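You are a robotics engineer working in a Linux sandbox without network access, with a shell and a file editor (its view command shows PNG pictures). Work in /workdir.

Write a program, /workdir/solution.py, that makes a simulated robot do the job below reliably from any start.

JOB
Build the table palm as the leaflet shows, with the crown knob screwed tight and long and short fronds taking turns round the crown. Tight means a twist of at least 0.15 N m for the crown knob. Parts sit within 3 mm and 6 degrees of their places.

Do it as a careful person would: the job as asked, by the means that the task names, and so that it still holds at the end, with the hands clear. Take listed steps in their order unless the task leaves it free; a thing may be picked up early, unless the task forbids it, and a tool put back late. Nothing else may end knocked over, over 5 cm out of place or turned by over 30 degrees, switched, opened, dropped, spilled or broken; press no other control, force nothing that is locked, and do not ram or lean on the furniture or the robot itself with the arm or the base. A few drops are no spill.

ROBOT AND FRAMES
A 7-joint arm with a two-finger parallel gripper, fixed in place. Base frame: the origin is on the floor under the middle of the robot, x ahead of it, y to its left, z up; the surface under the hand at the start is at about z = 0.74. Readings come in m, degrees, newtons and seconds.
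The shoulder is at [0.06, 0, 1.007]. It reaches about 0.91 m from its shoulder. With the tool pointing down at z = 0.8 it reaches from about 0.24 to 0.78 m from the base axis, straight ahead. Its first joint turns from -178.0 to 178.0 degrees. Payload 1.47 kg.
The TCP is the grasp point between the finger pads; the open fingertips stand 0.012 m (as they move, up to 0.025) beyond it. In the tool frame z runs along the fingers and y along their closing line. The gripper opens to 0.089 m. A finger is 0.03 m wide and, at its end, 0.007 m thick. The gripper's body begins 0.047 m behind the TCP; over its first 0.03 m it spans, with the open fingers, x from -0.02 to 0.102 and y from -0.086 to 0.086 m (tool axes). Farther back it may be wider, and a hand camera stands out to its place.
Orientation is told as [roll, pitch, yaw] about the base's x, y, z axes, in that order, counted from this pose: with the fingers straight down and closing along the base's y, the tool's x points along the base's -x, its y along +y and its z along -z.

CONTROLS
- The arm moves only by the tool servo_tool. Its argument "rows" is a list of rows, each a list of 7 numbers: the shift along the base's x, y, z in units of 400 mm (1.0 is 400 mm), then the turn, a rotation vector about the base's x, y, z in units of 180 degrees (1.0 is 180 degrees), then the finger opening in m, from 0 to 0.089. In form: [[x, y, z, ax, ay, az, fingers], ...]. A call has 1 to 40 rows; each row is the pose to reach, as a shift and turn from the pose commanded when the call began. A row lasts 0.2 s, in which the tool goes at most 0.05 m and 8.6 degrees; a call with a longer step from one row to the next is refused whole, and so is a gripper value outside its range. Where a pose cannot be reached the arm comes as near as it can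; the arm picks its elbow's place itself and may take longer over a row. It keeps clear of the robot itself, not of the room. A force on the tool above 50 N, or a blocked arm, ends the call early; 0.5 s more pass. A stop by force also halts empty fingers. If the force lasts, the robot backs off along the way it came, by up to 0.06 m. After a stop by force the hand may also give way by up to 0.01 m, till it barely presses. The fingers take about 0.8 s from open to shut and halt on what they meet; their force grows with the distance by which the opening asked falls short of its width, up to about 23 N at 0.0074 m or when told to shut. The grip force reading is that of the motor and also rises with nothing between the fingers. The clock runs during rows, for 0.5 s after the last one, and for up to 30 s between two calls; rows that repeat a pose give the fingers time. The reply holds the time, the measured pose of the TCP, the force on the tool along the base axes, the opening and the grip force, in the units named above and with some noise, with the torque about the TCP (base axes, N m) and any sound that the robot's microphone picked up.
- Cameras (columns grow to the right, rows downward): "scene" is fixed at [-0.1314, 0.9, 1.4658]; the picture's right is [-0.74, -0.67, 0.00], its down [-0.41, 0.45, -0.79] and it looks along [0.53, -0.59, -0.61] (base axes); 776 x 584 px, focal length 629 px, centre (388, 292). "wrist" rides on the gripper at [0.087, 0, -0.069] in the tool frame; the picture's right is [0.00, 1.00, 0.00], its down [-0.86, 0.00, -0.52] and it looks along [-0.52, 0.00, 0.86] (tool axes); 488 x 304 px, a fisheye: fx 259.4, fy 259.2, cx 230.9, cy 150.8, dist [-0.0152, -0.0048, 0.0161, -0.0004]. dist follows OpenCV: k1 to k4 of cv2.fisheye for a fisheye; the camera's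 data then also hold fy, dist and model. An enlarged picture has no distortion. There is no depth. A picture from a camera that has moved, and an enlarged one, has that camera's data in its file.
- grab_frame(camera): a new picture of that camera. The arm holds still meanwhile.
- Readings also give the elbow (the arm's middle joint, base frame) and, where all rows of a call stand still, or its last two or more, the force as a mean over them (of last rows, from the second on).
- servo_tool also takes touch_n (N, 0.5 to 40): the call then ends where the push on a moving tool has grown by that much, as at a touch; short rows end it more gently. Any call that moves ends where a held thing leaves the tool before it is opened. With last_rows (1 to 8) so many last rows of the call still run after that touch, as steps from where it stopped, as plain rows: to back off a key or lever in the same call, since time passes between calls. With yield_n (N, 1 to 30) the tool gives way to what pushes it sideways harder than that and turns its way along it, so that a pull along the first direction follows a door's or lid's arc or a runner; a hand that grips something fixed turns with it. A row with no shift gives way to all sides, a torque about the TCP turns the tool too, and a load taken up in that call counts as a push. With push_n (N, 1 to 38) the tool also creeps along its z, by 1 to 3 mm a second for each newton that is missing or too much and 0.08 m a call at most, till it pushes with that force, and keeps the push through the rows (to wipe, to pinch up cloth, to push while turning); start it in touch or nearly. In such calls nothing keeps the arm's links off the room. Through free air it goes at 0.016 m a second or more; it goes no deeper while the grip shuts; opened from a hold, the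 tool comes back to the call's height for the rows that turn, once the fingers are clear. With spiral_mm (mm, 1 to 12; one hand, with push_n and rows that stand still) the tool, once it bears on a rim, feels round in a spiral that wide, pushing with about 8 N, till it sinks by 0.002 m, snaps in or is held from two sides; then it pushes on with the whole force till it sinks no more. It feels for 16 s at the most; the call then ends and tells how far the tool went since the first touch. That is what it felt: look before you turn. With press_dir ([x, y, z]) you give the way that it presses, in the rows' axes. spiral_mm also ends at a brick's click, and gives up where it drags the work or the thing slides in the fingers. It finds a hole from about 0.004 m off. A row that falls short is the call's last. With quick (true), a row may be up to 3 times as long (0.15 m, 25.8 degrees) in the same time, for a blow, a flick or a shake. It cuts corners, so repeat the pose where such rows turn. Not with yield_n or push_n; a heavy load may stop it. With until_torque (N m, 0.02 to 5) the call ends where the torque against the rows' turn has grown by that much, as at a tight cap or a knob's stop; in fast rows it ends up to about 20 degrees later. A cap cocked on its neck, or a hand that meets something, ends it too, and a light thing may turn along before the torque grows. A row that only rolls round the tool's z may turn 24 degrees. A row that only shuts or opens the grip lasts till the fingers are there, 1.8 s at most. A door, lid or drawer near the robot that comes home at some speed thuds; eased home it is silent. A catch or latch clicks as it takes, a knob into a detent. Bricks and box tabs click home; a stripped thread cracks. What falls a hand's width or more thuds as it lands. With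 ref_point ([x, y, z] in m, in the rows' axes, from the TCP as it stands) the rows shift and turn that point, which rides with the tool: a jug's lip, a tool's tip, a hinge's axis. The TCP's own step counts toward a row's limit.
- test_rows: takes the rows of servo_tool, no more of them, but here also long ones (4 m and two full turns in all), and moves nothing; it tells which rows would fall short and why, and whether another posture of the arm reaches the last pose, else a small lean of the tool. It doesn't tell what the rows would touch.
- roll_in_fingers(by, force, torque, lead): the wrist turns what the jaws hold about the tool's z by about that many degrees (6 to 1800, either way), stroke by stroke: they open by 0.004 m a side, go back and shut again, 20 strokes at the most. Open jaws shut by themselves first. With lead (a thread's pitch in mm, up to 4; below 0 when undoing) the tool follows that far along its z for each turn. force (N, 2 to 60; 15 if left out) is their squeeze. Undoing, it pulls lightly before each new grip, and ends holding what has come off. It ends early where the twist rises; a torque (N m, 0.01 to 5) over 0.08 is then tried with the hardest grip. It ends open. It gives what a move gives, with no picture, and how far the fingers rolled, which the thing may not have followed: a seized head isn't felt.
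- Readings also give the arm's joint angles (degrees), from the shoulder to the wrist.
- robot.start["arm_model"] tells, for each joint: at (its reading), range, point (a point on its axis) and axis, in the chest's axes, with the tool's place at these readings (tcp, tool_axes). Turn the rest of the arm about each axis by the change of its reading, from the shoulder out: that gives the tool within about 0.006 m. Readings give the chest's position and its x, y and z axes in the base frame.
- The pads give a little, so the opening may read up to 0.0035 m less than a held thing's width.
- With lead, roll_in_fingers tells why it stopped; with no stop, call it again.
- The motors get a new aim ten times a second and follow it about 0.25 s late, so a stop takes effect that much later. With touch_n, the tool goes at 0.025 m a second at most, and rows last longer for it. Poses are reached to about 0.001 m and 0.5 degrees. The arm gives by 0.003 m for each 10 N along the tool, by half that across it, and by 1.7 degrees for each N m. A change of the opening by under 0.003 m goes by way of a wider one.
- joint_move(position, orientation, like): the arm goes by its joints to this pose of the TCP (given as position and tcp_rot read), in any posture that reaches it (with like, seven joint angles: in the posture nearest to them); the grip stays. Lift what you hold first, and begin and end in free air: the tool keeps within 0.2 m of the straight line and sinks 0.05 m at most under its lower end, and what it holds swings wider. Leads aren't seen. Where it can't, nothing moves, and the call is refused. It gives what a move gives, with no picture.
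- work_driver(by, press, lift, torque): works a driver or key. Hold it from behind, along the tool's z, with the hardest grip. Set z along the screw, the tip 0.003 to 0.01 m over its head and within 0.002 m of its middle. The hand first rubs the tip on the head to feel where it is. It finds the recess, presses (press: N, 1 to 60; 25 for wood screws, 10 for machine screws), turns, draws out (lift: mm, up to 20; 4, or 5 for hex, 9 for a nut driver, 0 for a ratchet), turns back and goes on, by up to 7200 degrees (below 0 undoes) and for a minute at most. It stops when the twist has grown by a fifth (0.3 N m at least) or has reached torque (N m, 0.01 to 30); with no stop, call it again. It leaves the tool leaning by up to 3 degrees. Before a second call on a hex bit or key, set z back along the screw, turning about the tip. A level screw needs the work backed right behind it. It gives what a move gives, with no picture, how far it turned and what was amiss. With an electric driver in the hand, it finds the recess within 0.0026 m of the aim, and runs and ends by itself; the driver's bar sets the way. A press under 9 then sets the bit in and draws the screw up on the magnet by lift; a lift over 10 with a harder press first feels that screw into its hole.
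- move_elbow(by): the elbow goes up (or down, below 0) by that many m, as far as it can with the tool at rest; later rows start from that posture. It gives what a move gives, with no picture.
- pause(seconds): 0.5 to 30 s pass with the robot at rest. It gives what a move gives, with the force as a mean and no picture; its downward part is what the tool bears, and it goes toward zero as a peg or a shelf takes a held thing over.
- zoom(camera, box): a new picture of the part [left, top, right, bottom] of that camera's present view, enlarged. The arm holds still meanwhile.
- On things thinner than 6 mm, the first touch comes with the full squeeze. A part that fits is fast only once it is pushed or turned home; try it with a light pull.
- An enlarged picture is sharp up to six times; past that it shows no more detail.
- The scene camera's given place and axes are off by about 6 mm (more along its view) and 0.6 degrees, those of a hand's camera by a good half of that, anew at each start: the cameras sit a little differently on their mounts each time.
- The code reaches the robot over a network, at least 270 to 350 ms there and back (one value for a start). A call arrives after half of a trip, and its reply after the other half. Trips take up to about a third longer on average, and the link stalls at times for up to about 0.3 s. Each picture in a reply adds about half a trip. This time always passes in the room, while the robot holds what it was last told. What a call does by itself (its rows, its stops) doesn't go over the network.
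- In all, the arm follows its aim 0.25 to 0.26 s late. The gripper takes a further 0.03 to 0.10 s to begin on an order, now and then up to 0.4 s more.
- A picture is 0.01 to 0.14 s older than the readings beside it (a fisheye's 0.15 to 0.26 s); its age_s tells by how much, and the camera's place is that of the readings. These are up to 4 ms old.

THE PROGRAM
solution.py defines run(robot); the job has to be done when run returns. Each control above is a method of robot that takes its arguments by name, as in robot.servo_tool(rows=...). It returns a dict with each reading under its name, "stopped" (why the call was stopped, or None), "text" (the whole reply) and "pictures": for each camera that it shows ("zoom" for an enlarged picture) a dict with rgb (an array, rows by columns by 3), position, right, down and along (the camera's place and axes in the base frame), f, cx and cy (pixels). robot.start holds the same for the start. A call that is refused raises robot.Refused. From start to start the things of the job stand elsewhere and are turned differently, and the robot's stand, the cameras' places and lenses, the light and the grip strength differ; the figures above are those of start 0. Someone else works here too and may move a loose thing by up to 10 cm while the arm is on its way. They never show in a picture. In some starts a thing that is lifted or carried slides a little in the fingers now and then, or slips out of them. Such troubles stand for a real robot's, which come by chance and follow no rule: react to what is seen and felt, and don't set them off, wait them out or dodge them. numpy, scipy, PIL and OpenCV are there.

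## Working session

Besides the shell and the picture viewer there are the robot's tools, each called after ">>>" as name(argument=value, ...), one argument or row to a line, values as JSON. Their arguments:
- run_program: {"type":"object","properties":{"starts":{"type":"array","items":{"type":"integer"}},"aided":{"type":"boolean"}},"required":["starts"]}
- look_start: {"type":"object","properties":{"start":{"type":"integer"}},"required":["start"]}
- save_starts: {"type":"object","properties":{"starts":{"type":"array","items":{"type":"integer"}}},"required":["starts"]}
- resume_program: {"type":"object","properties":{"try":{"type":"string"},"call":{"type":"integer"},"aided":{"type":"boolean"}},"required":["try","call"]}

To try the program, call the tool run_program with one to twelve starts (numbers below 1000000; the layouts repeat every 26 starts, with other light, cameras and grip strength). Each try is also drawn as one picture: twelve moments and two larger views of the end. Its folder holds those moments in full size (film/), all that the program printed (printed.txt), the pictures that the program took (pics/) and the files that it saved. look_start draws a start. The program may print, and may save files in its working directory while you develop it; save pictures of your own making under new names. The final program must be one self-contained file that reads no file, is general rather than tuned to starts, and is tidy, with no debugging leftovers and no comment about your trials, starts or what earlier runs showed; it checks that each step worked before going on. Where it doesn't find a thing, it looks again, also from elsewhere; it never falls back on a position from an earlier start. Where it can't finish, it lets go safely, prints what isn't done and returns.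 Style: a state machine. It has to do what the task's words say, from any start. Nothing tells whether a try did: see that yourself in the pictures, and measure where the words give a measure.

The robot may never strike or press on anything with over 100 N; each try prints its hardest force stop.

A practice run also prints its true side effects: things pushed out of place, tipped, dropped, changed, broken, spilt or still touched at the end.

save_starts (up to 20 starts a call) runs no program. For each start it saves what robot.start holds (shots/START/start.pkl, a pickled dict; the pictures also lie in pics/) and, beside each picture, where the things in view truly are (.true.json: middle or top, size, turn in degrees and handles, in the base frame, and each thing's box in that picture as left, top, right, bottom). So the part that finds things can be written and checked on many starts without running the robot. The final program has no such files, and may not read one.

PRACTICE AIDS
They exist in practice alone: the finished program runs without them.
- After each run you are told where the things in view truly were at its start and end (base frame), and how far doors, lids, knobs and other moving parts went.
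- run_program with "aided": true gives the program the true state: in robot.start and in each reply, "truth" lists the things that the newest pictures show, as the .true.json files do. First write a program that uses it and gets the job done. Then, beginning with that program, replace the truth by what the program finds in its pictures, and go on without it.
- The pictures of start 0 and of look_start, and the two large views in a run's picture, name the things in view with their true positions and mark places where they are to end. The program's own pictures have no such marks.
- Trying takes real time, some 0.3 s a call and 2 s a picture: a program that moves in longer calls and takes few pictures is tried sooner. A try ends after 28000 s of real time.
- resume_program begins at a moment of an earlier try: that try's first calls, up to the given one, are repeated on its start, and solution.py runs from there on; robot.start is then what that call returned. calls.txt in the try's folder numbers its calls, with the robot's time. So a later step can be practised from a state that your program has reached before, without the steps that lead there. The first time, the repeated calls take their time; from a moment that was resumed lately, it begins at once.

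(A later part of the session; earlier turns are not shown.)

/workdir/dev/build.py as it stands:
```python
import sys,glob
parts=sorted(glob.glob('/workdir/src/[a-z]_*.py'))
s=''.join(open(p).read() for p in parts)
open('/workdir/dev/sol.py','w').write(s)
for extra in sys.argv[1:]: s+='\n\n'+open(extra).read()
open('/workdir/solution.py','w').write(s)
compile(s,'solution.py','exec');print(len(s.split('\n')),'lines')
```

```bash
cd /workdir && cat dev/nt.sh dev/cl.sh; grep -n "knob" runs/027_start24/notes.txt | head -3; awk '/inspect crown knob/{f=1} f' runs/027_start24/notes.txt | cut -c1-190 | grep -v ">> \(lift\|pick\|inspect\)" | head -60
```

```text
# run start from to
awk -v a=$3 -v b=$4 '{n=substr($1,2)+0; if(n>=a&&n<=b) print}' runs/$1_start$2/notes.txt | sed 's/\[\([0-9]*\) \(v[0-9]*\)\] */\1 \2 /; s/  */ /g; s/\[ /[/g; s/ frond//; s/trunk //; s/| truth/|/g' | cut -c1-${5:-150}
# run start from to
sed -n "$3,$4p" runs/$1_start$2/calls.log | grep -v " zoom " | sed 's/\["joints.*//; s/STOP stopped in row \([0-9]*\): \(.\{0,40\}\).*/STOP\1 \2/; s/the force on the tool changed by as much/touch/; s/ servo_tool//; s/ M \[[^]]*\]//; s/.rows.: //; s/.touch_n.: /t/; s/, /,/g' | cut -c1-${5:-190}
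130:[384 v74] >> inspect crown knob t 685.4
132:[391 v76] >> pick crown knob t 695.2
136:[399 v77] >> lift crown knob t 715.7
[391 v76]    refit q0.94 moved 1.7 [ 584.  -112.4  747.8] yaw0 tilt0.0
[391 v76]    plan set_down cost 1.0 tilt 0/0 tip [0. 0. 8.] x [1. 0. 0.] goal [ 586.2 -121.5  754.8] yaw-13 tilt0.0
[394 v77]    refit q0.94 moved 0.1 [ 584.1 -112.4  747.8] yaw0 tilt0.0
[399 v77]    width 0.0258
[402 v77] >> set_down crown knob t 719.8
[406 v77]    press 2 part at [ 585.8 -122.2  748. ] off [-0.3 -0.9  4.2] F [-0.3  0.9  0.7]
[415 v79]    refit q0.95 moved 1.6 [ 585.7 -122.   747.8] yaw0 tilt0.0
[415 v79]    plan set_down cost 2.4 tilt 0/0 tip [0. 0. 1.] x [0.9 0.5 0. ] goal [ 586.2 -121.5  754.8] yaw-43 tilt0.0
[418 v80]    refit q0.95 moved 0.1 [ 585.6 -121.9  747.8] yaw0 tilt0.0
[423 v80]    width 0.0253
[426 v80] >> set_down crown knob t 761.1
[430 v80]    press 2 part at [ 586.9 -121.9  747.7] off [ 0.8 -0.5  3.9] F [-0.2  0.3  0.6]
[440 v82]    refit q0.95 moved 1.6 [ 586.8 -121.4  747.8] yaw0 tilt0.0
[440 v82]    plan set_down cost 2.7 tilt 0/0 tip [0. 0. 1.] x [0.5 0.9 0. ] goal [ 586.2 -121.5  754.8] yaw-73 tilt0.0
[443 v83]    refit q0.94 moved 0.2 [ 586.7 -121.3  747.8] yaw0 tilt0.0
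[447 v83]    width 0.0255
[450 v83] >> set_down crown knob t 804.6
[454 v83]    press 2 part at [ 586.5 -120.8  747.8] off [0.3 0.6 4. ] F [ 0.3 -0.5 -0.1]
[464 v85]    refit q0.94 moved 1.5 [ 587.2 -121.   747.8] yaw0 tilt0.0
[464 v85]    plan set_down cost 2.9 tilt 0/0 tip [0. 0. 1.] x [0. 1. 0.] goal [ 586.2 -121.5  754.8] yaw-103 tilt0.0
[467 v86]    refit q0.93 moved 0.3 [ 586.9 -120.9  747.8] yaw0 tilt0.0
[472 v86]    width 0.0256
[475 v86] >> set_down crown knob t 850.7
[480 v86]    press 2 part at [ 585.5 -121.4  747.6] off [-0.7  0.1  3.8] F [-0.1 -0.1  0.7]
[492 v88]    refit q0.94 moved 1.3 [ 586.  -121.3  747.8] yaw0 tilt0.0
[492 v88]    plan set_down cost 3.2 tilt 0/0 tip [-0.  0.  1.] x [-0.5  0.9  0. ] goal [ 586.2 -121.5  754.8] yaw-133 tilt0.0
[495 v89]    refit q0.94 moved 0.3 [ 585.7 -121.2  747.8] yaw0 tilt0.0
[500 v89]    width 0.0253
[503 v89] >> set_down crown knob t 899.5
[508 v89]    press 2 part at [ 586.7 -122.   748.7] off [ 0.4 -0.5  4.9] F [-0.2 -0.2  0.7]
[518 v91]    refit q0.94 moved 1.7 [ 587.9 -121.9  747.8] yaw0 tilt0.0
[518 v91]    plan set_down cost 2.3 tilt 0/0 tip [ 0. -0.  1.] x [ 0.7 -0.7  0. ] goal [ 586.2 -121.5  754.8] yaw32 tilt0.0
[522 v92]    refit q0.94 moved 0.2 [ 588.  -122.   747.8] yaw0 tilt0.0
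[526 v92]    width 0.0254
[529 v92] >> set_down crown knob t 944.8
[533 v92]    press 2 part at [ 586.9 -121.9  747.8] off [ 0.8 -0.4  4. ] F [-0.6  0.6  0.3]
[544 v94]    refit q0.94 moved 1.7 [ 587.1 -121.7  747.8] yaw0 tilt0.0
[544 v94]    plan set_down cost 3.3 tilt 0/0 tip [-0. -0.  1.] x [-1.  -0.3  0. ] goal [ 586.2 -121.5  754.8] yaw152 tilt0.0
[548 v95]    refit q0.93 moved 0.3 [ 586.9 -121.9  747.8] yaw0 tilt0.0
[552 v95]    width 0.0248
[555 v95] >> set_down crown knob t 990.7
[561 v95]    press 2 part at [ 586.8 -121.   747.8] off [0.6 0.5 4. ] F [-0.4 -0.9  0.9]
[571 v97]    refit q0.95 moved 1.4 [ 588.2 -120.7  747.8] yaw0 tilt0.0
[571 v97]    plan set_down cost 3.1 tilt 0/0 tip [-0. -0.  1.] x [-0.7 -0.7  0. ] goal [ 586.2 -121.5  754.8] yaw122 tilt0.0
[575 v98]    refit q0.94 moved 0.2 [ 588.2 -120.9  747.8] yaw0 tilt0.0
[580 v98]    width 0.0257
[583 v98] >> set_down crown knob t 1043.1
[588 v98]    press 2 part at [ 586.3 -121.1  747.4] off [0.2 0.4 3.6] F [-1.7  0.6  0.4]
[598 v100]    refit q0.95 moved 1.3 [ 587.2 -121.   747.8] yaw0 tilt0.0
[598 v100]    plan set_down cost 2.8 tilt 0/0 tip [-0. -0.  1.] x [-0.3 -1.   0. ] goal [ 586.2 -121.5  754.8] yaw92 tilt0.0
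[602 v101]    refit q0.94 moved 0.2 [ 587.  -121.   747.8] yaw0 tilt0.0
[607 v101]    width 0.0253
[610 v101] >> set_down crown knob t 1092.1
[615 v101]    press 2 part at [ 586.  -121.7  748. ] off [-0.1 -0.2  4.2] F [-0.1  0.1 -0.3]
[618 v101] >> give_up crown knob t 1105.8
[618 v101] Not done: crown knob, long frond, long frond, long frond, long frond, short frond, short frond, short frond, short frond
[618 v101] >> finish crown knob t 1105.8
[621 v101] END 7 1112.8 cpu 213
```

```bash
cd /workdir && sed -n 1,330p src/e_parts.py
```

```text
# ---------------------------------------------------------------- the parts

def filled(pieces, step):
    """Points all through convex pieces, about a step apart."""
    spans = [np.linspace(piece[a], piece[b], int(2 * np.ptp(piece, axis=0).max() / step) + 2).reshape(-1, 3)
             for piece in pieces for a, b in [np.triu_indices(len(piece), 1)]]
    points = np.vstack(list(pieces) + spans)
    return points[np.unique(np.floor(points / step), axis=0, return_index=True)[1]]


def lathed(*profile):
    """A convex body of revolution, from pairs of radius and height in mm."""
    return np.vstack([circle(radius / 1000, z / 1000, 20) for radius, z in profile])


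def box(length, width, low, high):
    return grid((-length / 2, length / 2), (-width / 2, width / 2), (low, high))


class Round(Shape):
    """A part of the trunk, or the knob. Its frame is in the middle of its underside, z up."""
    SPACING = 0.002

    def __init__(self, name, profile, smooth, width, grip, tilts, tints):
        """The profile runs from the underside to the top; its smooth corners show only in the outline."""
        super().__init__([lathed(*profile)])
        self.name, self.width, self.tilts, self.tints = name, width, tilts, tints
        self.tip_height, self.grip_height = np.array(grip) / 1000
        self.profile = np.array([(0, 0), *profile, (0, profile[-1][1])]) / 1000
        self.normals = unit(np.diff(self.profile, axis=0))[:, ::-1] * [1, -1]
        self.height = self.profile[-1, 1]
        top = self.profile[self.profile[:, 1] == self.height, 0].max()
        self.cloud = np.vstack([filled(self.pieces, 0.006)] + [circle(r, self.height, 40) for r in np.arange(top, 0, -0.004)])
        self.hole, self.rim = loop(circle(0.0055, self.height, 60)), loop(circle(top, self.height, 60))
        circles = [loop(circle(r, z, int(2 * np.pi * r / self.SPACING))) for r, z in self.profile[1:-1]]
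        self.circles = np.vstack(circles)
        self.corner = np.concatenate([np.full(len(points), k) for k, points in enumerate(circles)])
        self.sharp = ~np.isin(self.corner, smooth)

    def edges(self, view, T):
        """The curves that this view shows of the part."""
        eye = apply(inverse(T), view.eye)
        offsets = (self.normals * (self.profile[:-1] - [0, eye[2]])).sum(1)
        outward = unit(self.circles[:, :2]) @ eye[:2]
        below, above = (self.normals[band, 0] * outward > offsets[band] for band in (self.corner, self.corner + 1))
        curves = [self.circles[(below ^ above) | (below & self.sharp)]]
        for a, b, reach, offset in zip(self.profile, self.profile[1:], self.normals[:, 0] * np.hypot(*eye[:2]), offsets):
            for turn in np.degrees(np.arccos(offset / reach)) * np.array([1, -1]) if abs(offset) < reach else ():
                first, last = (r * heading(azimuth_of(eye) + turn) + z * Z for r, z in (a, b))
                line = np.linspace(first, last, int(np.linalg.norm(b - a) / self.SPACING) + 2)[1:]
                curves.append(np.hstack([line, np.tile(unit(last - first), (len(line), 1))]))
        return np.vstack(curves)

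    def colour_share(self, view, points):
        """The share of the points that show the part's colour."""
        return view.sample(coloured(view, self.tints), view.project(points)).mean() / 255

    def leans(self, tilt):
        """Whether it takes a prop to lie at this tilt."""
        return np.abs(np.subtract(self.tilts, tilt)).min() > 8

    def resting(self, tilt, yaw, place):
        """Its pose with its middle over the place and its lowest point on it."""
        turn = spin(yaw * Z) @ spin(tilt * Y)
        return pose(turn, place - (turn @ self.middle) * [1, 1, 0] - (self.points @ turn[2]).min() * Z)


class Frond(Shape):
    """A frond. Its frame is where the tab meets the stalk, the tab pointing down and the blade along x."""
    TAB, THICKNESS, BREADTH = 0.018, 0.008, 0.0125
    SAG = pose(spin(3.3 * Y), [0.001, 0, 0.0015])

    def __init__(self, name, stalk, rib, widths, sweep, droop, margin, rests):
        stalk = np.insert(np.vstack([[(-4, 0), (4, 0)], stalk]), 1, 0, axis=1) / 1000
        u = np.linspace(0, 1, 24)[:, None]
        spine = np.hstack([(1 - u) ** 3, 3 * u * (1 - u) ** 2, 3 * u * u * (1 - u), u ** 3]) @ np.insert(rib, 1, 0, axis=1) / 1000
        along = unit(np.gradient(spine, axis=0, edge_order=2))
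        width = np.polynomial.chebyshev.chebval(2 * u - 1, widths) / 1000
        rise = along * np.polyval(sweep, width) - np.cross(along, Y) * np.polyval(droop, width)
        tips = [spine + rise + side * width * Y for side in (1, -1)]
        leaflets = [np.stack([spine - 0.0035 * along, belly - 0.0018 * along, tip, belly + 0.0018 * along,
                              spine + 0.0035 * along], 1) for tip in tips for belly in [0.2 * spine + 0.8 * tip]]
        joints = np.vstack([stalk[3:5].mean(0), spine[2::3]])
        girth = np.linspace(0.002, 0.0006, len(joints))[:, None, None] * np.array([Y, -Y, Z - X, X - Z])
        ribs = [np.vstack((joints[:, None] + girth)[i:i + 2]) for i in range(len(joints) - 1)]
        tab = np.vstack([box(0.008, 0.005, -0.0155, 0), box(0.0056, 0.0026, -self.TAB, 0)])
        super().__init__([np.vstack([stalk + 0.0035 * Y, stalk - 0.0035 * Y]), tab, *np.vstack(leaflets), *ribs])
        self.name, self.cloud, self.tip = name, filled(self.pieces, 0.004), spine[-1]
        self.heel, self.neck = 0.004 * Z, stalk[2:5].mean(0)
        self.blade_cloud = filled(np.vstack(leaflets), 0.004)
        self.blade = Obstacles([(filled([side[0] for side in leaflets], 0.002), 0.0025),
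                                (filled(np.vstack([side[1:] for side in leaflets]), 0.003), margin)], lambda points: -1.0, None)
        self.stalk_marks = np.linspace(self.heel, self.neck, 8)
        self.blade_marks = np.vstack([(0.3 * spine + 0.7 * tip)[1::3] for tip in tips] + [spine[[0, 8, 16, 23]]])
        self.belly_pitch = dict(rests)[0]
        self.rests = [self.lying(roll, pitch) for roll, pitch in rests]
        self.rests.append(pose(spin(3 * Y), (BOARD_HEIGHT + self.TAB) * Z - self.middle[0] * X))

    def lying(self, roll, pitch):
        turn = spin(pitch * Y) @ spin(roll * X)
        return pose(turn, [*(-turn @ self.middle)[:2], -(self.points @ turn[2]).min()])


BROWN, YELLOW = ((-0.6, 0.2), (-0.16, 0.65)), ((-0.45, 0.45), (-0.02, 1.5))
GREEN, BRASS = ((0.15, 0.2), (0.55, 0.95)), ((-0.55, 0.5), (0.1, 1.8))
FOOT = Round("trunk foot", [(5.5, 0), (7.5, 0), (27, 0), (26.8, 9), (17.3, 26), (5.5, 26)], [3],
             0.053, (2, 5), (0, 120, 180), BROWN)
SECTION = Round("trunk section", [(5.5, 0), (7.5, 0), (14.3, 0), (15.1, 6), (18.7, 25), (14, 27), (5.5, 27)], [3, 5],
                0.036, (9, 24), (0, 82, 180), BROWN)
COCONUTS = Round("coconut ring", [(5.5, 0), (16, 0), (22, 2), (25.5, 8), (22, 14), (16, 16), (5.5, 16)], [2, 3, 4],
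                 0.048, (2, 7), (0, 90), YELLOW)
CROWN = Round("crown", [(5.5, 0), (26, 0), (29, 5), (29, 22), (5.5, 22)], [], 0.058, (5, 14), (0, 90, 180), GREEN)
KNOB = Round("crown knob", [(2.7, 0), (9, 0), (9, 6), (12.8, 7), (12.8, 22), (2, 30)], [2, 3, 4, 5],
             0.0255, (8, 15), (0, 90), BRASS)
LONG = Frond("long frond", [(35.6, 23.1), (34.4, 29.6), (28.2, 30.2), (-3.9, 10.3)],
             [(36.8, 29.1), (65.5, 54.0), (111.9, 36.8), (123.5, 13.4)], (18.4, -3.4, -7.3), (0.395, -0.001), (0.29, -0.0027),
             0.0055, [(0, 13), (180, -18), (72, 0), (-72, 0)])
SHORT = Frond("short frond", [(26.1, 31.4), (26.0, 39.2), (18.8, 40.6), (-3.9, 10.9)],
              [(23.8, 40.6), (35.6, 73.5), (75.4, 88.3), (96.9, 73.1)], (16.4, -3.0, -6.6), (0.265, 0.0006), (0.18, 0.0002),
              0.003, [(68, 11), (-68, 11), (0, 42), (180, -48)])
TRUNK = [FOOT] + [SECTION] * 4 + [COCONUTS, CROWN]
ROUNDS = [FOOT, SECTION, COCONUTS, CROWN, KNOB]
SLOTS = [pose(spin(45 * k * Z), 0.02035 * heading(45 * k) + CROWN.height * Z) for k in range(8)]
SLOT_EDGES = rectangle(0.0086, 0.0056, count=6)
HOLDER_EDGES = np.vstack([rectangle(*HOLDER_SIZE, count=8), SLOT_EDGES])
CROWN_EDGES = np.vstack([CROWN.rim] + [np.hstack([apply(slot, SLOT_EDGES[:, :3]), SLOT_EDGES[:, 3:] @ slot[:3, :3].T])
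                                        for slot in SLOTS])


class Part:
    """One of the things to build with, where it was last seen."""

    def __init__(self, kind, T, quality=1.0):
        self.kind, self.pose, self.quality = kind, T, quality
        self.moved = self.inspected = self.cornered = False

    @property
    def middle(self):
        return apply(self.pose, self.kind.middle)

    @property
    def is_sure(self):
        return self.quality > (0.8 if self.kind is KNOB else 0.88 if isinstance(self.kind, Frond) else 0.92)

    @property
    def tilt(self):
        return angle_between(self.pose[:3, 2], Z)

    @property
    def bodies(self):
        return self.kind.bodies(self.pose)

    @property
    def cloud(self):
        return apply(self.pose, self.kind.cloud)


def soft(excess, width):
    return np.clip(0.5 + excess / width, 0, 1)


def greenness(view):
    def make():
        a, b = view.tint
        leafy = 0.7 * (a + b - 0.42 - 12 / (view.rgb[..., 1] + 6))
        return soft(np.minimum(np.minimum(leafy, a + 0.2 * b - 0.1), b + 0.05), 0.2)
    return view.cached("greenness", make)


def brassiness(view):
    def make():
        a, b = view.tint
        return cv2.morphologyEx(soft(np.minimum(b + 0.3 * a - 0.5, 0.2 - a), 0.2), cv2.MORPH_CLOSE, np.ones((5, 5)))
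    return view.cached("brassiness", make)


def coloured(view, tints):
    """255 where the tint lies between these two."""
    return view.cached(tints, lambda: cv2.inRange(cv2.merge(view.tint), *tints))


def showing(views, point):
    return [view for view in views if view.sample(view.free, view.project(point[None]))[0] > 0.99]


def ridges(view):
    """How clear an edge there is, from 0 to 255, at every pixel and across each of eight directions."""
    def make():
        width = max(0.0006 * view.focal / (view.eye[2] - TABLE_HEIGHT), 1.0)
        image = cv2.GaussianBlur(contrast(view), (0, 0), 0.6 * width)
        gx, gy = (cv2.Sobel(image, cv2.CV_32F, *order, scale=width / 4) for order in ((1, 0), (0, 1)))
        xx, xy, yy = (cv2.transform(product, np.ones((1, 3))) for product in (gx * gx, gx * gy, gy * gy))
        slopes = [np.sqrt(np.abs(c * c * xx + 2 * c * s * xy + s * s * yy)) for c, s, _ in np.float32(circle(1, count=16)[:8])]
        return np.dstack([np.uint8(255 * np.clip((slopes[k] - 0.5 * slopes[k - 4]) / 0.08, 0, 1)) for k in range(8)])
    return view.cached("ridges", make)


def edge_evidence(view, curves, T, shifts, mask):
    """For each shift of the curves, the sum of the edges along them, and the number of their points in sight."""
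    pixels, normals = across(view, curves, T)
    seen = view.sample(mask, pixels) > 0.99
    spots = pixels[seen] + (view.project(T[:3, 3] + shifts) - view.project(T[:3, 3]))[:, None]
    columns, rows = (spots + 0.5).clip(0, np.array(view.size) - 1).astype(int).transpose(2, 0, 1)
    directions = np.round(np.arctan2(normals[seen, 1], normals[seen, 0]) * 8 / np.pi).astype(int) % 8
    return ridges(view)[rows, columns, directions].sum(1) / 255, seen.sum()


def roundness(view):
    """How fully edges enclose each pixel, at the same distance on opposite sides."""
    def make():
        cell = 0.002 * view.focal / 0.52
        size = tuple(int(side / cell) for side in view.size)
        total = np.zeros(size[::-1], np.float32)
        for k, direction in enumerate(circle(1, count=16)[:8, :2]):
            edges = cv2.dilate(cv2.resize(ridges(view)[..., k] * view.free, size, interpolation=cv2.INTER_AREA), None)
            sides = [[cv2.warpAffine(edges, np.column_stack([np.eye(2), np.round(side * r * direction)]), size)
                      for r in range(4, 18)] for side in (1, -1)]
            total += np.minimum(*sides).max(0) / 8 / 255
        return cv2.resize(cv2.GaussianBlur(total, (0, 0), 1), view.size)
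    return view.cached("roundness", make)


def slots_up(views, T):
    """The crown's pose, turned over if the face that is best in sight shows slots where it should not, or none where it should."""
    view = max(views, key=lambda view: abs(unit(view.eye - T[:3, 3]) @ T[:3, 2]))
    facing = unit(view.eye - T[:3, 3]) @ T[:3, 2]
    ring = apply(T, circle(SLOTS[0][0, 3], CROWN.height * (facing > 0), 64))
    slotted = abs(np.fft.rfft(view.sample(contrast(view), view.project(ring))[:, 1])[8]) > 2.0
    return T if abs(facing) < 0.4 or slotted == (facing > 0) else T @ pose(spin(180 * X), CROWN.height * Z)


def judge_round(views, kind, T, covers):
    """The round part at this pose with its quality, and how much of the pictures it explains."""
    near, core = grid(*[(-0.0005, 0, 0.0005)] * 2, [0]), apply(T, 0.8 * kind.cloud[::5] + 0.2 * kind.middle)
    total = count = 0.0
    for view in views:
        mask = open_to(view, covers)
        sums, seen = edge_evidence(view, kind.edges(view, T), T, near, mask)
        total += sums.max() * min(kind.colour_share(view, core) / max(0.6 * view.sample(mask, view.project(core)).mean(), 0.01), 1)
        count += seen
    quality = total / max(count, 0.4 * len(kind.edges(views[0], T)) * len(views))
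    return Part(kind, T, quality), (total - 0.45 * count) / len(views)


def fit_round(views, kind, T, covers):
    """Refines the pose of a round part, and judges it."""
    if kind is KNOB:
        T, overlap, sights = fit_outline(views, kind, T, ANYHOW, (0.003, 0.0015, 0.0007), brassiness, covers, 0.1)
        return Part(kind, T, overlap * min(sights / 0.4, 1)), 150 * (overlap - 0.6)
    T = fit_edges(views, kind.edges, T, ANYHOW, (0.003, 0.002, 0.001), stiffness=0.1, covers=covers)[0]
    if kind is CROWN:
        T = fit_edges(views, kind.edges, slots_up(views, T), ANYHOW, (0.002, 0.001), stiffness=0.1, covers=covers)[0]
    return judge_round(views, kind, T, covers)


def guess_rests(views, kind, places, tilts, reach, covers):
    """The likeliest poses of a round part within reach of the places, from the edges alone."""
    if kind is KNOB:
        return [kind.resting(tilt, yaw, places[0]) for tilt, yaw in [(0, 0)] + [(90, yaw) for yaw in range(0, 360, 60)]]
    steps, masks, guesses = np.linspace(-reach, reach, 15), [open_to(view, covers) for view in views], []
    shifts = grid(steps, steps, [0])
    for tilt, place in itertools.product(tilts, places):
        best, most = None, -np.inf
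        for yaw in range(0, 360, 12) if tilt % 180 else (0,):
            T, gain = kind.resting(tilt, yaw, place), 0
            for view, mask in zip(views, masks):
                total, count = edge_evidence(view, kind.edges(view, T)[::2], T, shifts, mask)
                gain = gain + cv2.dilate(np.float32(total - 0.45 * count).reshape(len(steps), -1), np.ones((2, 2)))
            if gain.max() > most:
                best, most = shifted(T, shifts[gain.argmax()]), gain.max()
        guesses.append((most * (1 - 0.1 * kind.leans(tilt)), best))
    return [T for _, T in sorted(guesses, key=lambda guess: -guess[0])[:3]]


def identify(views, site, place, reach, covers, leaning=()):
    """The round part near the place that explains most of the pictures, or None. It may also lean at these tilts."""
    floors = sorted(set(site.floor(place + circle(0.015, count=8))), reverse=True)
    places, fits = [np.r_[place[:2], floor] for floor in floors], []
    for kind in ROUNDS:
        if np.mean([kind.colour_share(view, place + circle(0.009, count=16)) for view in views]) > 0.4:
            tilts = [*kind.tilts, *filter(kind.leans, leaning)]
            fits += [fit_round(views, kind, T, covers) for T in guess_rests(views, kind, places, tilts, reach, covers)]
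    least = max([0.78] + [part.quality - 0.07 for part, _ in fits if not part.kind.leans(part.tilt)])
    return max((fit for fit in fits if fit[0].quality > (0.62 if fit[0].kind is KNOB else least)), default=[None],
               key=lambda fit: fit[1] * (1 - 0.12 * fit[0].kind.leans(fit[0].tilt)))[0]


def find_rounds(views, site, field, ground, covers):
    """The round parts that lie at about the height of the ground, whichever way up."""
    def taken(place, parts):
        return any(np.linalg.norm((part.middle - place)[:2]) < 0.4 * part.kind.width + 0.006 for part in parts)

    level, found, parts = ground + 0.018, [], []
    score = cv2.GaussianBlur(field.lay(views, lambda view: roundness(view) * open_to(view, covers), level), (0, 0), 1.5)
    score *= field.inside
    while score.max() > 0.72 and len(found) < 40:
        cell = cv2.minMaxLoc(score)[3]
        cv2.circle(score, cell, round(0.016 / field.step), 0, -1)
        place = np.r_[field.low + field.step * np.array(cell), level]
        seeing = sorted(showing(views, place), key=lambda view: np.linalg.norm(view.eye - place))[:3]
        if seeing and not taken(place, [part for part in found if part.quality > 0.93]):
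            for part in filter(None, [identify(seeing, site, place, 0.012, covers)]):
                found.append(Part(part.kind, part.pose, part.quality if len(seeing) > 1 else min(part.quality, 0.8)))
    for part in sorted(found, key=lambda part: -part.quality - 0.1 * (part.kind in (FOOT, COCONUTS))):
        if not taken(part.middle, parts):
            parts.append(part)
    return parts


def guess_fronds(views, field, ground, covers):
    """Rough poses of fronds, the likeliest first, from the colours of stalk and blade."""
    masks = {id(view): greenness(view) * ~view.draw(covers, 1) for view in views}
    colours = {"stalk": lambda a, b: a < 0.45,
               LONG: lambda a, b: (b < 0.27 + 0.6 * a) & (a > 0.25),
               SHORT: lambda a, b: (b > 0.27 + 0.6 * a) & (a > 0.3)}
    images = {(name, id(view)): cv2.dilate(masks[id(view)] * (0.3 + 0.7 * np.float32(test(*view.tint))), None)
              for name, test in colours.items() for view in views}
    layers, guesses = {}, []
    for kind in (LONG, SHORT):
        names = ["stalk"] * 2 * len(kind.stalk_marks) + [kind] * len(kind.blade_marks)
        for rest in kind.rests:
            marks = apply(rest, np.vstack([kind.stalk_marks, kind.stalk_marks, kind.blade_marks]))
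            keys = [(name, round(z / 0.008)) for name, z in zip(names, marks[:, 2])]
            for name, level in set(keys) - set(layers):
                layers[name, level] = field.lay(views, lambda view: images[name, id(view)], ground + 0.008 * level)
            score, turned = field.search([layers[key] for key in keys], marks, range(0, 360, 6))
            guesses += [Part(kind, T @ rest, quality) for quality, T in field.peaks(score, turned, ground, 0.015, 0.5)]
    return sorted(guesses, key=lambda guess: -guess.quality)
```

```bash
cd /workdir && export OMP_NUM_THREADS=1 && python dev/build.py && sed -n 95,288p src/a_core.py
```

```text
2636 lines
def shifted(T, by):
    return pose(T[:3, :3], T[:3, 3] + by)


def gap(A, B):
    """The distance and the angle between two poses."""
    cosine = (np.trace(A[:3, :3].T @ B[:3, :3]) - 1) / 2
    return np.linalg.norm(A[:3, 3] - B[:3, 3]), np.degrees(np.arccos(np.clip(cosine, -1, 1)))


def blend(A, B, share):
    turn = spin(share * rotvec_of(B[:3, :3] @ A[:3, :3].T))
    return pose(turn @ A[:3, :3], A[:3, 3] + share * (B[:3, 3] - A[:3, 3]))


def circle(radius, z=0.0, count=48):
    a = np.linspace(0, 2 * np.pi, count, endpoint=False)
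    return np.column_stack([radius * np.cos(a), radius * np.sin(a), np.full(count, z)])


def grid(xs, ys, zs):
    return np.stack(np.meshgrid(xs, ys, zs, indexing="ij"), -1).reshape(-1, 3).astype(float)


# ---------------------------------------------------------------- the arm and the hand

CAMERA = pose(frame(np.array([-0.5171, 0, 0.8559]), Y), [0.0867, 0, -0.0691])
WIDE_OPEN = 0.089


def finger_tip(opening):
    """How far the fingertips stand beyond the TCP."""
    return np.interp(opening, [0, 0.02, 0.036, 0.055, 0.075, 0.089], [0.025, 0.0247, 0.0236, 0.021, 0.0165, 0.012])


@functools.lru_cache(256)
def hand_boxes(opening):
    """The hand as boxes in the tool frame: their lower corners and their upper corners."""
    h, tip = opening / 2, finger_tip(opening)
    finger = [(0.015, h, h + 0.007, tip - 0.039, tip),
              (0.008, h + 0.007, h + 0.014, tip - 0.040, tip - 0.007),
              (0.014, h + 0.004, h + 0.018, tip - 0.072, tip - 0.039),
              (0.009, h + 0.018, h + 0.028, tip - 0.072, tip - 0.046),
              (0.009, h + 0.028, h + 0.040, tip - 0.080, tip - 0.055),
              (0.007, 0.040, 0.054 + 0.375 * opening, -0.085, tip - 0.060)]
    body = [(-0.022, 0.031, 0.051, -0.078, -0.047), (-0.030, 0.035, 0.051, -0.115, -0.078),
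            (-0.040, 0.040, 0.052, -0.200, -0.115), (-0.057, -0.030, 0.017, -0.120, -0.079),
            (0.035, 0.080, 0.008, -0.125, -0.084), (0.074, 0.103, 0.016, -0.098, -0.060)]
    boxes = [((-x, y0, z0), (x, y1, z1)) for x, a, b, z0, z1 in finger for y0, y1 in ((a, b), (-b, -a))]
    boxes += [((x0, -y, z0), (x1, y, z1)) for x0, x1, y, z0, z1 in body]
    return np.array(boxes).transpose(1, 0, 2)


@functools.lru_cache(256)
def hand_corners(opening):
    low, high = hand_boxes(opening)
    return low[:, None] + grid((0, 1), (0, 1), (0, 1)) * (high - low)[:, None]


class Kinematics:
    """The arm's joints, as the robot describes them at the start."""

    def __init__(self, start):
        model = start["arm_model"]
        chest = pose(np.array(start["chest axes"]).T, start["chest position"])
        self.zero = np.array(model["at"])
        self.low, self.high = np.array(model["range"]).T + [[4], [-4]]
        self.points = apply(chest, model["point"])
        self.axes = unit(np.array(model["axis"]) @ chest[:3, :3].T)
        self.home = chest @ pose(np.array(model["tool_axes"]).T, model["tcp"])
        self.home[:3, :3] = frame(self.home[:3, 2], self.home[:3, 0])
        self.shoulder = self.points[1]

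    def forward(self, joints):
        """The tool's pose, and a point on each joint's axis with that axis."""
        R, t = np.eye(3), np.zeros(3)
        points, axes = np.empty((7, 3)), np.empty((7, 3))
        for i, change in enumerate(joints - self.zero):
            points[i], axes[i] = R @ self.points[i] + t, R @ self.axes[i]
            R = R @ spin(self.axes[i] * change)
            t = points[i] - R @ self.points[i]
        return pose(R, t) @ self.home, points, axes

    def solve(self, goal, seed, relax=0.0):
        """Joints near the seed that reach the goal, or None. relax draws the elbow upright."""
        joints = np.array(seed, float)
        for count in range(40):
            T, points, axes = self.forward(joints)
            turn = cv2.Rodrigues(goal[:3, :3] @ T[:3, :3].T)[0].ravel()
            error = np.r_[goal[:3, 3] - T[:3, 3], 0.3 * turn]
            pull = relax if count < 10 else 0.0
            if not pull and np.linalg.norm(error) < 2e-4:
                return joints
            J = np.vstack([np.cross(axes, T[:3, 3] - points).T, 0.3 * axes.T])
            wish = -pull * np.radians(joints) * [0, 0, 1, 0, 0.3, 0, 0]
            step = np.degrees(wish + J.T @ np.linalg.solve(J @ J.T + 1e-4 * np.eye(6), error - J @ wish))
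            joints += step * min(1.0, 25 / max(np.abs(step).max(), 1e-9))
            joints[:6] = np.clip(joints[:6], self.low[:6], self.high[:6])
        return None

    def posture(self, goal):
        """A natural posture for the goal, elbow up and the wrist within its range, or None."""
        bearing = azimuth_of(goal[:3, 3] - self.shoulder)
        for swing in (0, 35, -35):
            seed = np.array([bearing - swing, 0, swing, 120, 0, 60, 0.0])
            level = self.forward(seed)[0]
            seed[6] = azimuth_of(level[:3, :3].T @ frame(level[:3, 2], goal[:3, 0])[:, 0])
            joints = self.solve(goal, seed, relax=0.0 if swing else 0.4)
            if joints is None:
                return None
            joints[6] = wrap(joints[6])
            if self.low[6] < joints[6] < self.high[6]:
                return joints
        return None

    def strain(self, joints):
        """0 for a comfortable posture, rising to about 1 at the end of a joint or with the arm stretched out."""
        room = np.minimum(joints - self.low, self.high - joints).min()
        return max(1 - room / 15, 0) + max((55 - joints[3]) / 22, 0)

    def is_easy(self, goal):
        joints = self.posture(goal)
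        return joints is not None and self.strain(joints) < 0.6

    def links(self, joints):
        """Centres of balls that cover the arm from the upper arm to the wrist. Near its base the arm minds itself."""
        _, points, axes = self.forward(joints)
        shoulder, upper, elbow, wrist, flange = points[[1, 2, 3, 4, 6]]
        forearm = np.linspace(wrist + axes[4] * (axes[4] @ (elbow - wrist)), wrist, 9)
        spine = np.vstack([forearm, np.linspace(wrist, flange, 4)[1:3], np.linspace(shoulder, upper, 7)[4:], elbow])
        breadth = np.vstack([np.outer([0.028] * 9 + [0.02, 0.01], axes[5]), np.outer([0.035] * 4, axes[3])])
        neck = np.linspace(flange + axes[6] * (axes[6] @ (wrist - flange)), flange, 3)
        balls = np.vstack([spine + breadth, spine - breadth, neck])
        return balls[(np.linalg.norm(balls[:, :2] - shoulder[:2], axis=1) > 0.165) | (balls[:, 2] > shoulder[2] + 0.19)]

    def drift(self, joints, planned):
        """How far the elbow is from its planned place. A degree at any joint counts as a millimetre."""
        return max(np.linalg.norm(self.forward(joints)[1][3] - self.forward(planned)[1][3]), np.abs(joints - planned).max() / 1000)


class Obstacles:
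    """Points to keep clear of, each with a margin of its own.

    floor gives the height of the ground under points; canopy gives a height that is safe even if things were moved.
    """
    LINK_RADIUS = 0.047

    def __init__(self, clouds, floor, canopy):
        self.points = np.vstack([points for points, _ in clouds])
        self.margins = np.concatenate([np.zeros(len(points)) + margin for points, margin in clouds])
        self.tree = cKDTree(self.points)
        self.floor, self.canopy = floor, canopy

    def within(self, centre, radius):
        near = np.linalg.norm(self.points - centre, axis=1) < radius
        return Obstacles([(self.points[near], self.margins[near]), (centre[None] - Z, 0.0)], self.floor, self.canopy)

    def hand(self, tool, opening, sweep=0.0):
        """The least distance of the hand, as it comes so far along its fingers. Its tips may go close to the ground."""
        corners = apply(tool, hand_corners(opening).reshape(-1, 3))
        heights = corners[:, 2] - self.floor(corners)
        clear = min(heights[16:].min(), max(heights[:16].min(), 6 * heights[:16].min() - 0.003), 0.03)
        x, y, z = np.float32(tool[:3, :3].T @ (self.points - tool[:3, 3]).T)
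        y = np.abs(y)
        near = (z < 0.055) & (z > -0.29) & (y < 0.11) & (x < 0.135) & (x > -0.09) & ((z < -0.015) | (np.abs(x) < 0.045))
        if clear > 0 and near.any():
            low, high = hand_boxes(opening)
            low, high = np.float32(low - sweep * Z)[high[:, 1] > 0], np.float32(high)[high[:, 1] > 0]
            beyond = [np.maximum(low[:, [i]] - v[near], v[near] - high[:, [i]]) for i, v in enumerate((x, y, z))]
            distance = np.sqrt(sum(np.maximum(b, 0) ** 2 for b in beyond)) + np.minimum(np.maximum.reduce(beyond), 0)
            clear = min(clear, (distance.min(0) - self.margins[near]).min())
        return clear

    def cloud(self, points, radius=0.0):
        distance, nearest = self.tree.query(points, distance_upper_bound=radius + 0.06)
        distance -= np.append(self.margins, 0)[nearest]
        return np.minimum(distance, points[:, 2] - self.floor(points)).min(initial=1.0) - radius

    def arm(self, links):
        return self.cloud(links, self.LINK_RADIUS)

    def way_out(self, place):
        """The level direction that leads away from what stands higher than this place."""
        offsets = place - self.points
        return unit(offsets[(offsets[:, 2] < -0.04) & (np.linalg.norm(offsets[:, :2], axis=1) < 0.2)].sum(0) * [1, 1, 0])

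    def hides(self, eye, target, radius):
        """The share of a ball round the target that things between it and the eye cover."""
        depth = np.linalg.norm(target - eye)
        local = (self.points - eye) @ frame(target - eye, X + 0.1 * Y)
        local = local[(local[:, 2] > 0.02) & (local[:, 2] < depth - 0.035)]
        seen = local[:, :2] * depth / local[:, 2:]
        cells = np.floor(seen[np.linalg.norm(seen, axis=1) < radius] / radius * 3)
        return len(np.unique(cells, axis=0)) / 32
```

```bash
cd /workdir && sed -n 330,480p src/e_parts.py
```

```text
    return sorted(guesses, key=lambda guess: -guess.quality)


def fit_frond(views, frond, site, covers, cells, **options):
    """Refines a frond's pose. A tab that stands in a holder is left out of the comparison."""
    if site.holder_of(frond) is not None:
        covers = covers + [apply(frond.pose, box(0.012, 0.01, -Frond.TAB - 0.002, 0))]
    T, overlap, sights = fit_outline(views, frond.kind, frond.pose, ANYHOW, cells, greenness, covers, **options)
    return Part(frond.kind, T, overlap * min(sights / 0.5, 1))


def find_fronds(views, site, field, ground, covers):
    """The fronds that stand or lie at about the height of the ground."""
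    def blade(frond):
        return apply(frond.pose, frond.kind.blade_marks).mean(0)

    def others(frond=None):
        return covers + [body for other in fronds if other is not frond for body in other.bodies]

    guesses, fronds = guess_fronds(views, field, ground, covers), []
    for _ in range(16):
        if not guesses:
            break
        rivals = [guess for guess in guesses if np.linalg.norm(blade(guess) - blade(guesses[0])) < 0.025]
        seeing = sorted(showing(views, blade(rivals[0])), key=lambda view: np.linalg.norm(view.eye - blade(rivals[0])))[:4]
        best = Part(None, None, 0.0)
        for rival in rivals[:8]:
            if best.quality < 0.88:
                best = max(best, fit_frond(seeing, rival, site, others(), (0.005, 0.003)), key=lambda frond: frond.quality)
        guesses = [guess for guess in guesses if guess not in rivals]
        if best.quality > 0.6:
            fronds.append(best)
            tree = cKDTree(best.cloud)
            guesses = [guess for guess in guesses
                       if np.median(tree.query(apply(guess.pose, guess.kind.blade_marks))[0]) > 0.012]
    fronds = [fit_frond(showing(views, blade(frond)), frond, site, others(frond), (0.002, 0.001)) for frond in fronds]
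    return [frond for frond in fronds if frond.quality > 0.65]


def refit(views, part, site):
    """A part's pose from close pictures, with a quality that tells whether it is there at all."""
    kind, covers = part.kind, site.covers(part)
    if isinstance(kind, Frond):
        found = fit_frond(views, part, site, covers, (0.003, 0.0015, 0.0007))
        if site.holder_of(found) is not None:
            roll = np.degrees(np.arcsin(found.pose[2, 1])) * unit(np.cross(found.pose[:3, 1], Z))
            found.pose = nudged(found.pose, np.r_[0, 0, 0, -roll], np.zeros(3))
        return found if found.quality > 0.7 else None
    found = fit_round(views, kind, part.pose, covers)[0]
    if found.tilt < (25 if kind is KNOB else 5):
        T = kind.resting(0, 0, np.r_[found.middle[:2], site.floor(found.middle[None])])
        found.pose = (fit_outline(views, kind, T, SHIFT, (0.001, 0.0005), brassiness, covers, 0.3) if kind is KNOB else
                      fit_edges(views, kind.hole, shifted(T, (found.middle[2] - apply(T, kind.middle)[2]) * Z), SHIFT, (0.0015, 0.001)))[0]
        found.pose[2, 3] = T[2, 3] if abs(found.pose[2, 3] - T[2, 3]) < 0.003 else found.pose[2, 3]
    return found if found.quality > 0.75 else None


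def on_trunk(view, part):
    """Whether the part's top shows its colour, and evenly, on either side of the rod."""
    top = apply(part.pose, part.kind.height * Z)
    arcs = [top + 0.0138 * np.array([heading(azimuth_of(top - view.eye) + side * turn) for turn in range(45, 91, 5)]) for side in (1, -1)]
    return all(part.kind.colour_share(view, arc) > 0.75 and view.sample(contrast(view), view.project(arc))[:, 1].std() < 0.17
               for arc in arcs)


def guess_crown(views, wide_views, site):
    """The crown's pose to a degree or so: from its rim and its dark slots, and in wide pictures from its fronds."""
    def darkness(T):
        return -sum(view.sample(contrast(view), view.project(apply(T, slots)))[:, 1].mean() for view in views)

    def leafiness(T):
        return sum(np.mean([view.sample(greenness(view), view.project(apply(T, marks))).mean()
                            for view in showing(wide_views, apply(T, marks.mean(0)))] or [0.5]) for marks in blades)

    crown = site.crown()
    rim = fit_edges(views, CROWN.rim, crown.pose, SLIDE, (0.004, 0.002), covers=site.covers(crown))[0]
    slots = [slot[:3, 3] + 0.002 * k * slot[:3, 0] for slot in SLOTS for k in (-1, 0, 1)]
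    blades = [apply(inverse(crown.pose) @ frond.pose, frond.kind.blade_marks) for frond in site.planted()]
    turned = {turn: pose(spin((azimuth_of(rim[:3, 0]) + turn) * Z), rim[:3, 3]) for turn in range(-60, 61)}
    rough = max(range(-50, 51), key=lambda turn: leafiness(turned[turn]) - abs(turn) / 150)
    return max((turned[rough + turn] for turn in (range(-8, 9) if blades else range(-22, 23))),
               key=lambda T: darkness(T) + 3 * leafiness(T))


def fit_crown(views, site, covers=()):
    """The pose of the crown on the trunk from its rim and its slots, or None."""
    crown = site.crown()
    above = [body for part in site.loose + site.built if part.middle[2] > crown.middle[2] for body in part.bodies]
    T, support = fit_edges(views, CROWN_EDGES, crown.pose, FLAT, (0.002, 0.0012, 0.001), stiffness=0.05,
                           covers=above + list(covers))
    return T if support > 0.45 else None


def palm_still_there(view, site, covers):
    """Whether the crown, or else the knob or the pot, is seen in its place."""
    T = fit_crown([view], site, covers)
    if T is not None:
        return np.less(gap(T, site.crown().pose), (0.002, 3)).all()
    knob = next(part for part in site.built if part.kind is KNOB)
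    fronds = [body for frond in site.planted() for body in frond.bodies] + covers
    T, overlap, _ = fit_outline([view], KNOB, knob.pose, SLIDE, (0.002, 0.001), brassiness, fronds)
    pot = fit_pot([view], site.pot, covers=site.covers()[1:] + covers)
    return (overlap > 0.55 and gap(T, knob.pose)[0] < 0.006) or (pot is not None and gap(pot, site.pot)[0] < 0.002)


def still_there(view, part, site):
    """False if the picture shows the part's place, and the part is not in it."""
    kind, covers = part.kind, site.covers(part)
    if kind in TRUNK:
        T = fit_edges([view], kind.edges, part.pose, SLIDE, (0.003, 0.0015), covers=covers)[0]
        return gap(T, part.pose)[0] < 0.004 and judge_round([view], kind, T, covers)[0].quality > 0.72
    T, overlap, sights = fit_outline([view], kind, part.pose, SLIDE, (0.002, 0.001), brassiness if kind is KNOB else greenness, covers)
    return (overlap > 0.55 and gap(T, part.pose)[0] < 0.004) or sights < 0.15


def fit_holder(views, holder, site):
    """The pose of an empty holder from close pictures, or None."""
    covers = [body for part in site.loose for body in part.bodies]
    T = fit_edges(views, HOLDER_EDGES, holder, SLIDE, (0.004, 0.003, 0.002), covers=covers)[0]
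    T, support = fit_edges(views, SLOT_EDGES, T, SLIDE, (0.0015, 0.001), covers=covers)
    return T if support > 0.6 else None


def fit_in_hand(view, part, site):
    """The pose of a part that may have slid down between the pads and turned about their closing line.

    One picture hardly tells how far a frond has sunk: without clear evidence it has only turned, and its tab never sinks.
    """
    kind, closing, none = part.kind, view.tool[:3, 1], np.zeros(3)
    down = unit(closing * closing[2] - Z)
    freedom = np.array([[*closing, *none], [*np.cross(closing, down), *none], [*down, *none], [*none, *closing]])
    if kind is KNOB:
        return part.pose
    if kind in TRUNK:
        T, support = fit_edges([view], kind.hole, part.pose, freedom, (0.004, 0.003, 0.0015, 0.0006),
                               stiffness=np.array([0.05, 0.5, 0.01, 0.05]))
        return T if support > 0.5 else part.pose
    covers = [body for other in site.loose + site.built if other.kind in (CROWN, LONG, SHORT) for body in other.bodies]
    about, cells = apply(inverse(part.pose) @ view.tool, 0.012 * Z), (0.004, 0.003, 0.0015, 0.001)
    _, unmoved, sights = fit_outline([view], kind, part.pose, freedom[:1], cells, greenness, covers)
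    starts = [part.pose] + [nudged(part.pose, np.r_[sunk * down, turn * closing], about)
                            for sunk, turn in itertools.product((0, 8), (-26, -13, 13, 26)) if unmoved < 0.7]
    T, overlap, _ = max((fit_outline([view], kind, start, freedom, cells, greenness, covers, np.array([0.3, 1, 0.3, 0.1]), about)
                         for start in starts), key=lambda fit: fit[1] - 0.002 * gap(fit[0], part.pose)[1])
    if max(overlap, unmoved) < 0.58 and sights > 0.1:
        raise Trouble(f"the {kind.name} does not sit in the fingers as it should")
    if overlap < unmoved + 0.13:
        T = fit_outline([view], kind, part.pose, freedom[[0, 3]], cells, greenness, covers, 0.1, about)[0]
        turn = rotvec_of(T[:3, :3] @ part.pose[:3, :3].T)
        return nudged(part.pose, np.r_[none, 0.7 * turn], about) if sights > 0.6 and np.linalg.norm(turn) > 2 else part.pose
    return shifted(T, max(apply(part.pose, -Frond.TAB * Z)[2] - apply(T, -Frond.TAB * Z)[2], 0) * Z)
```

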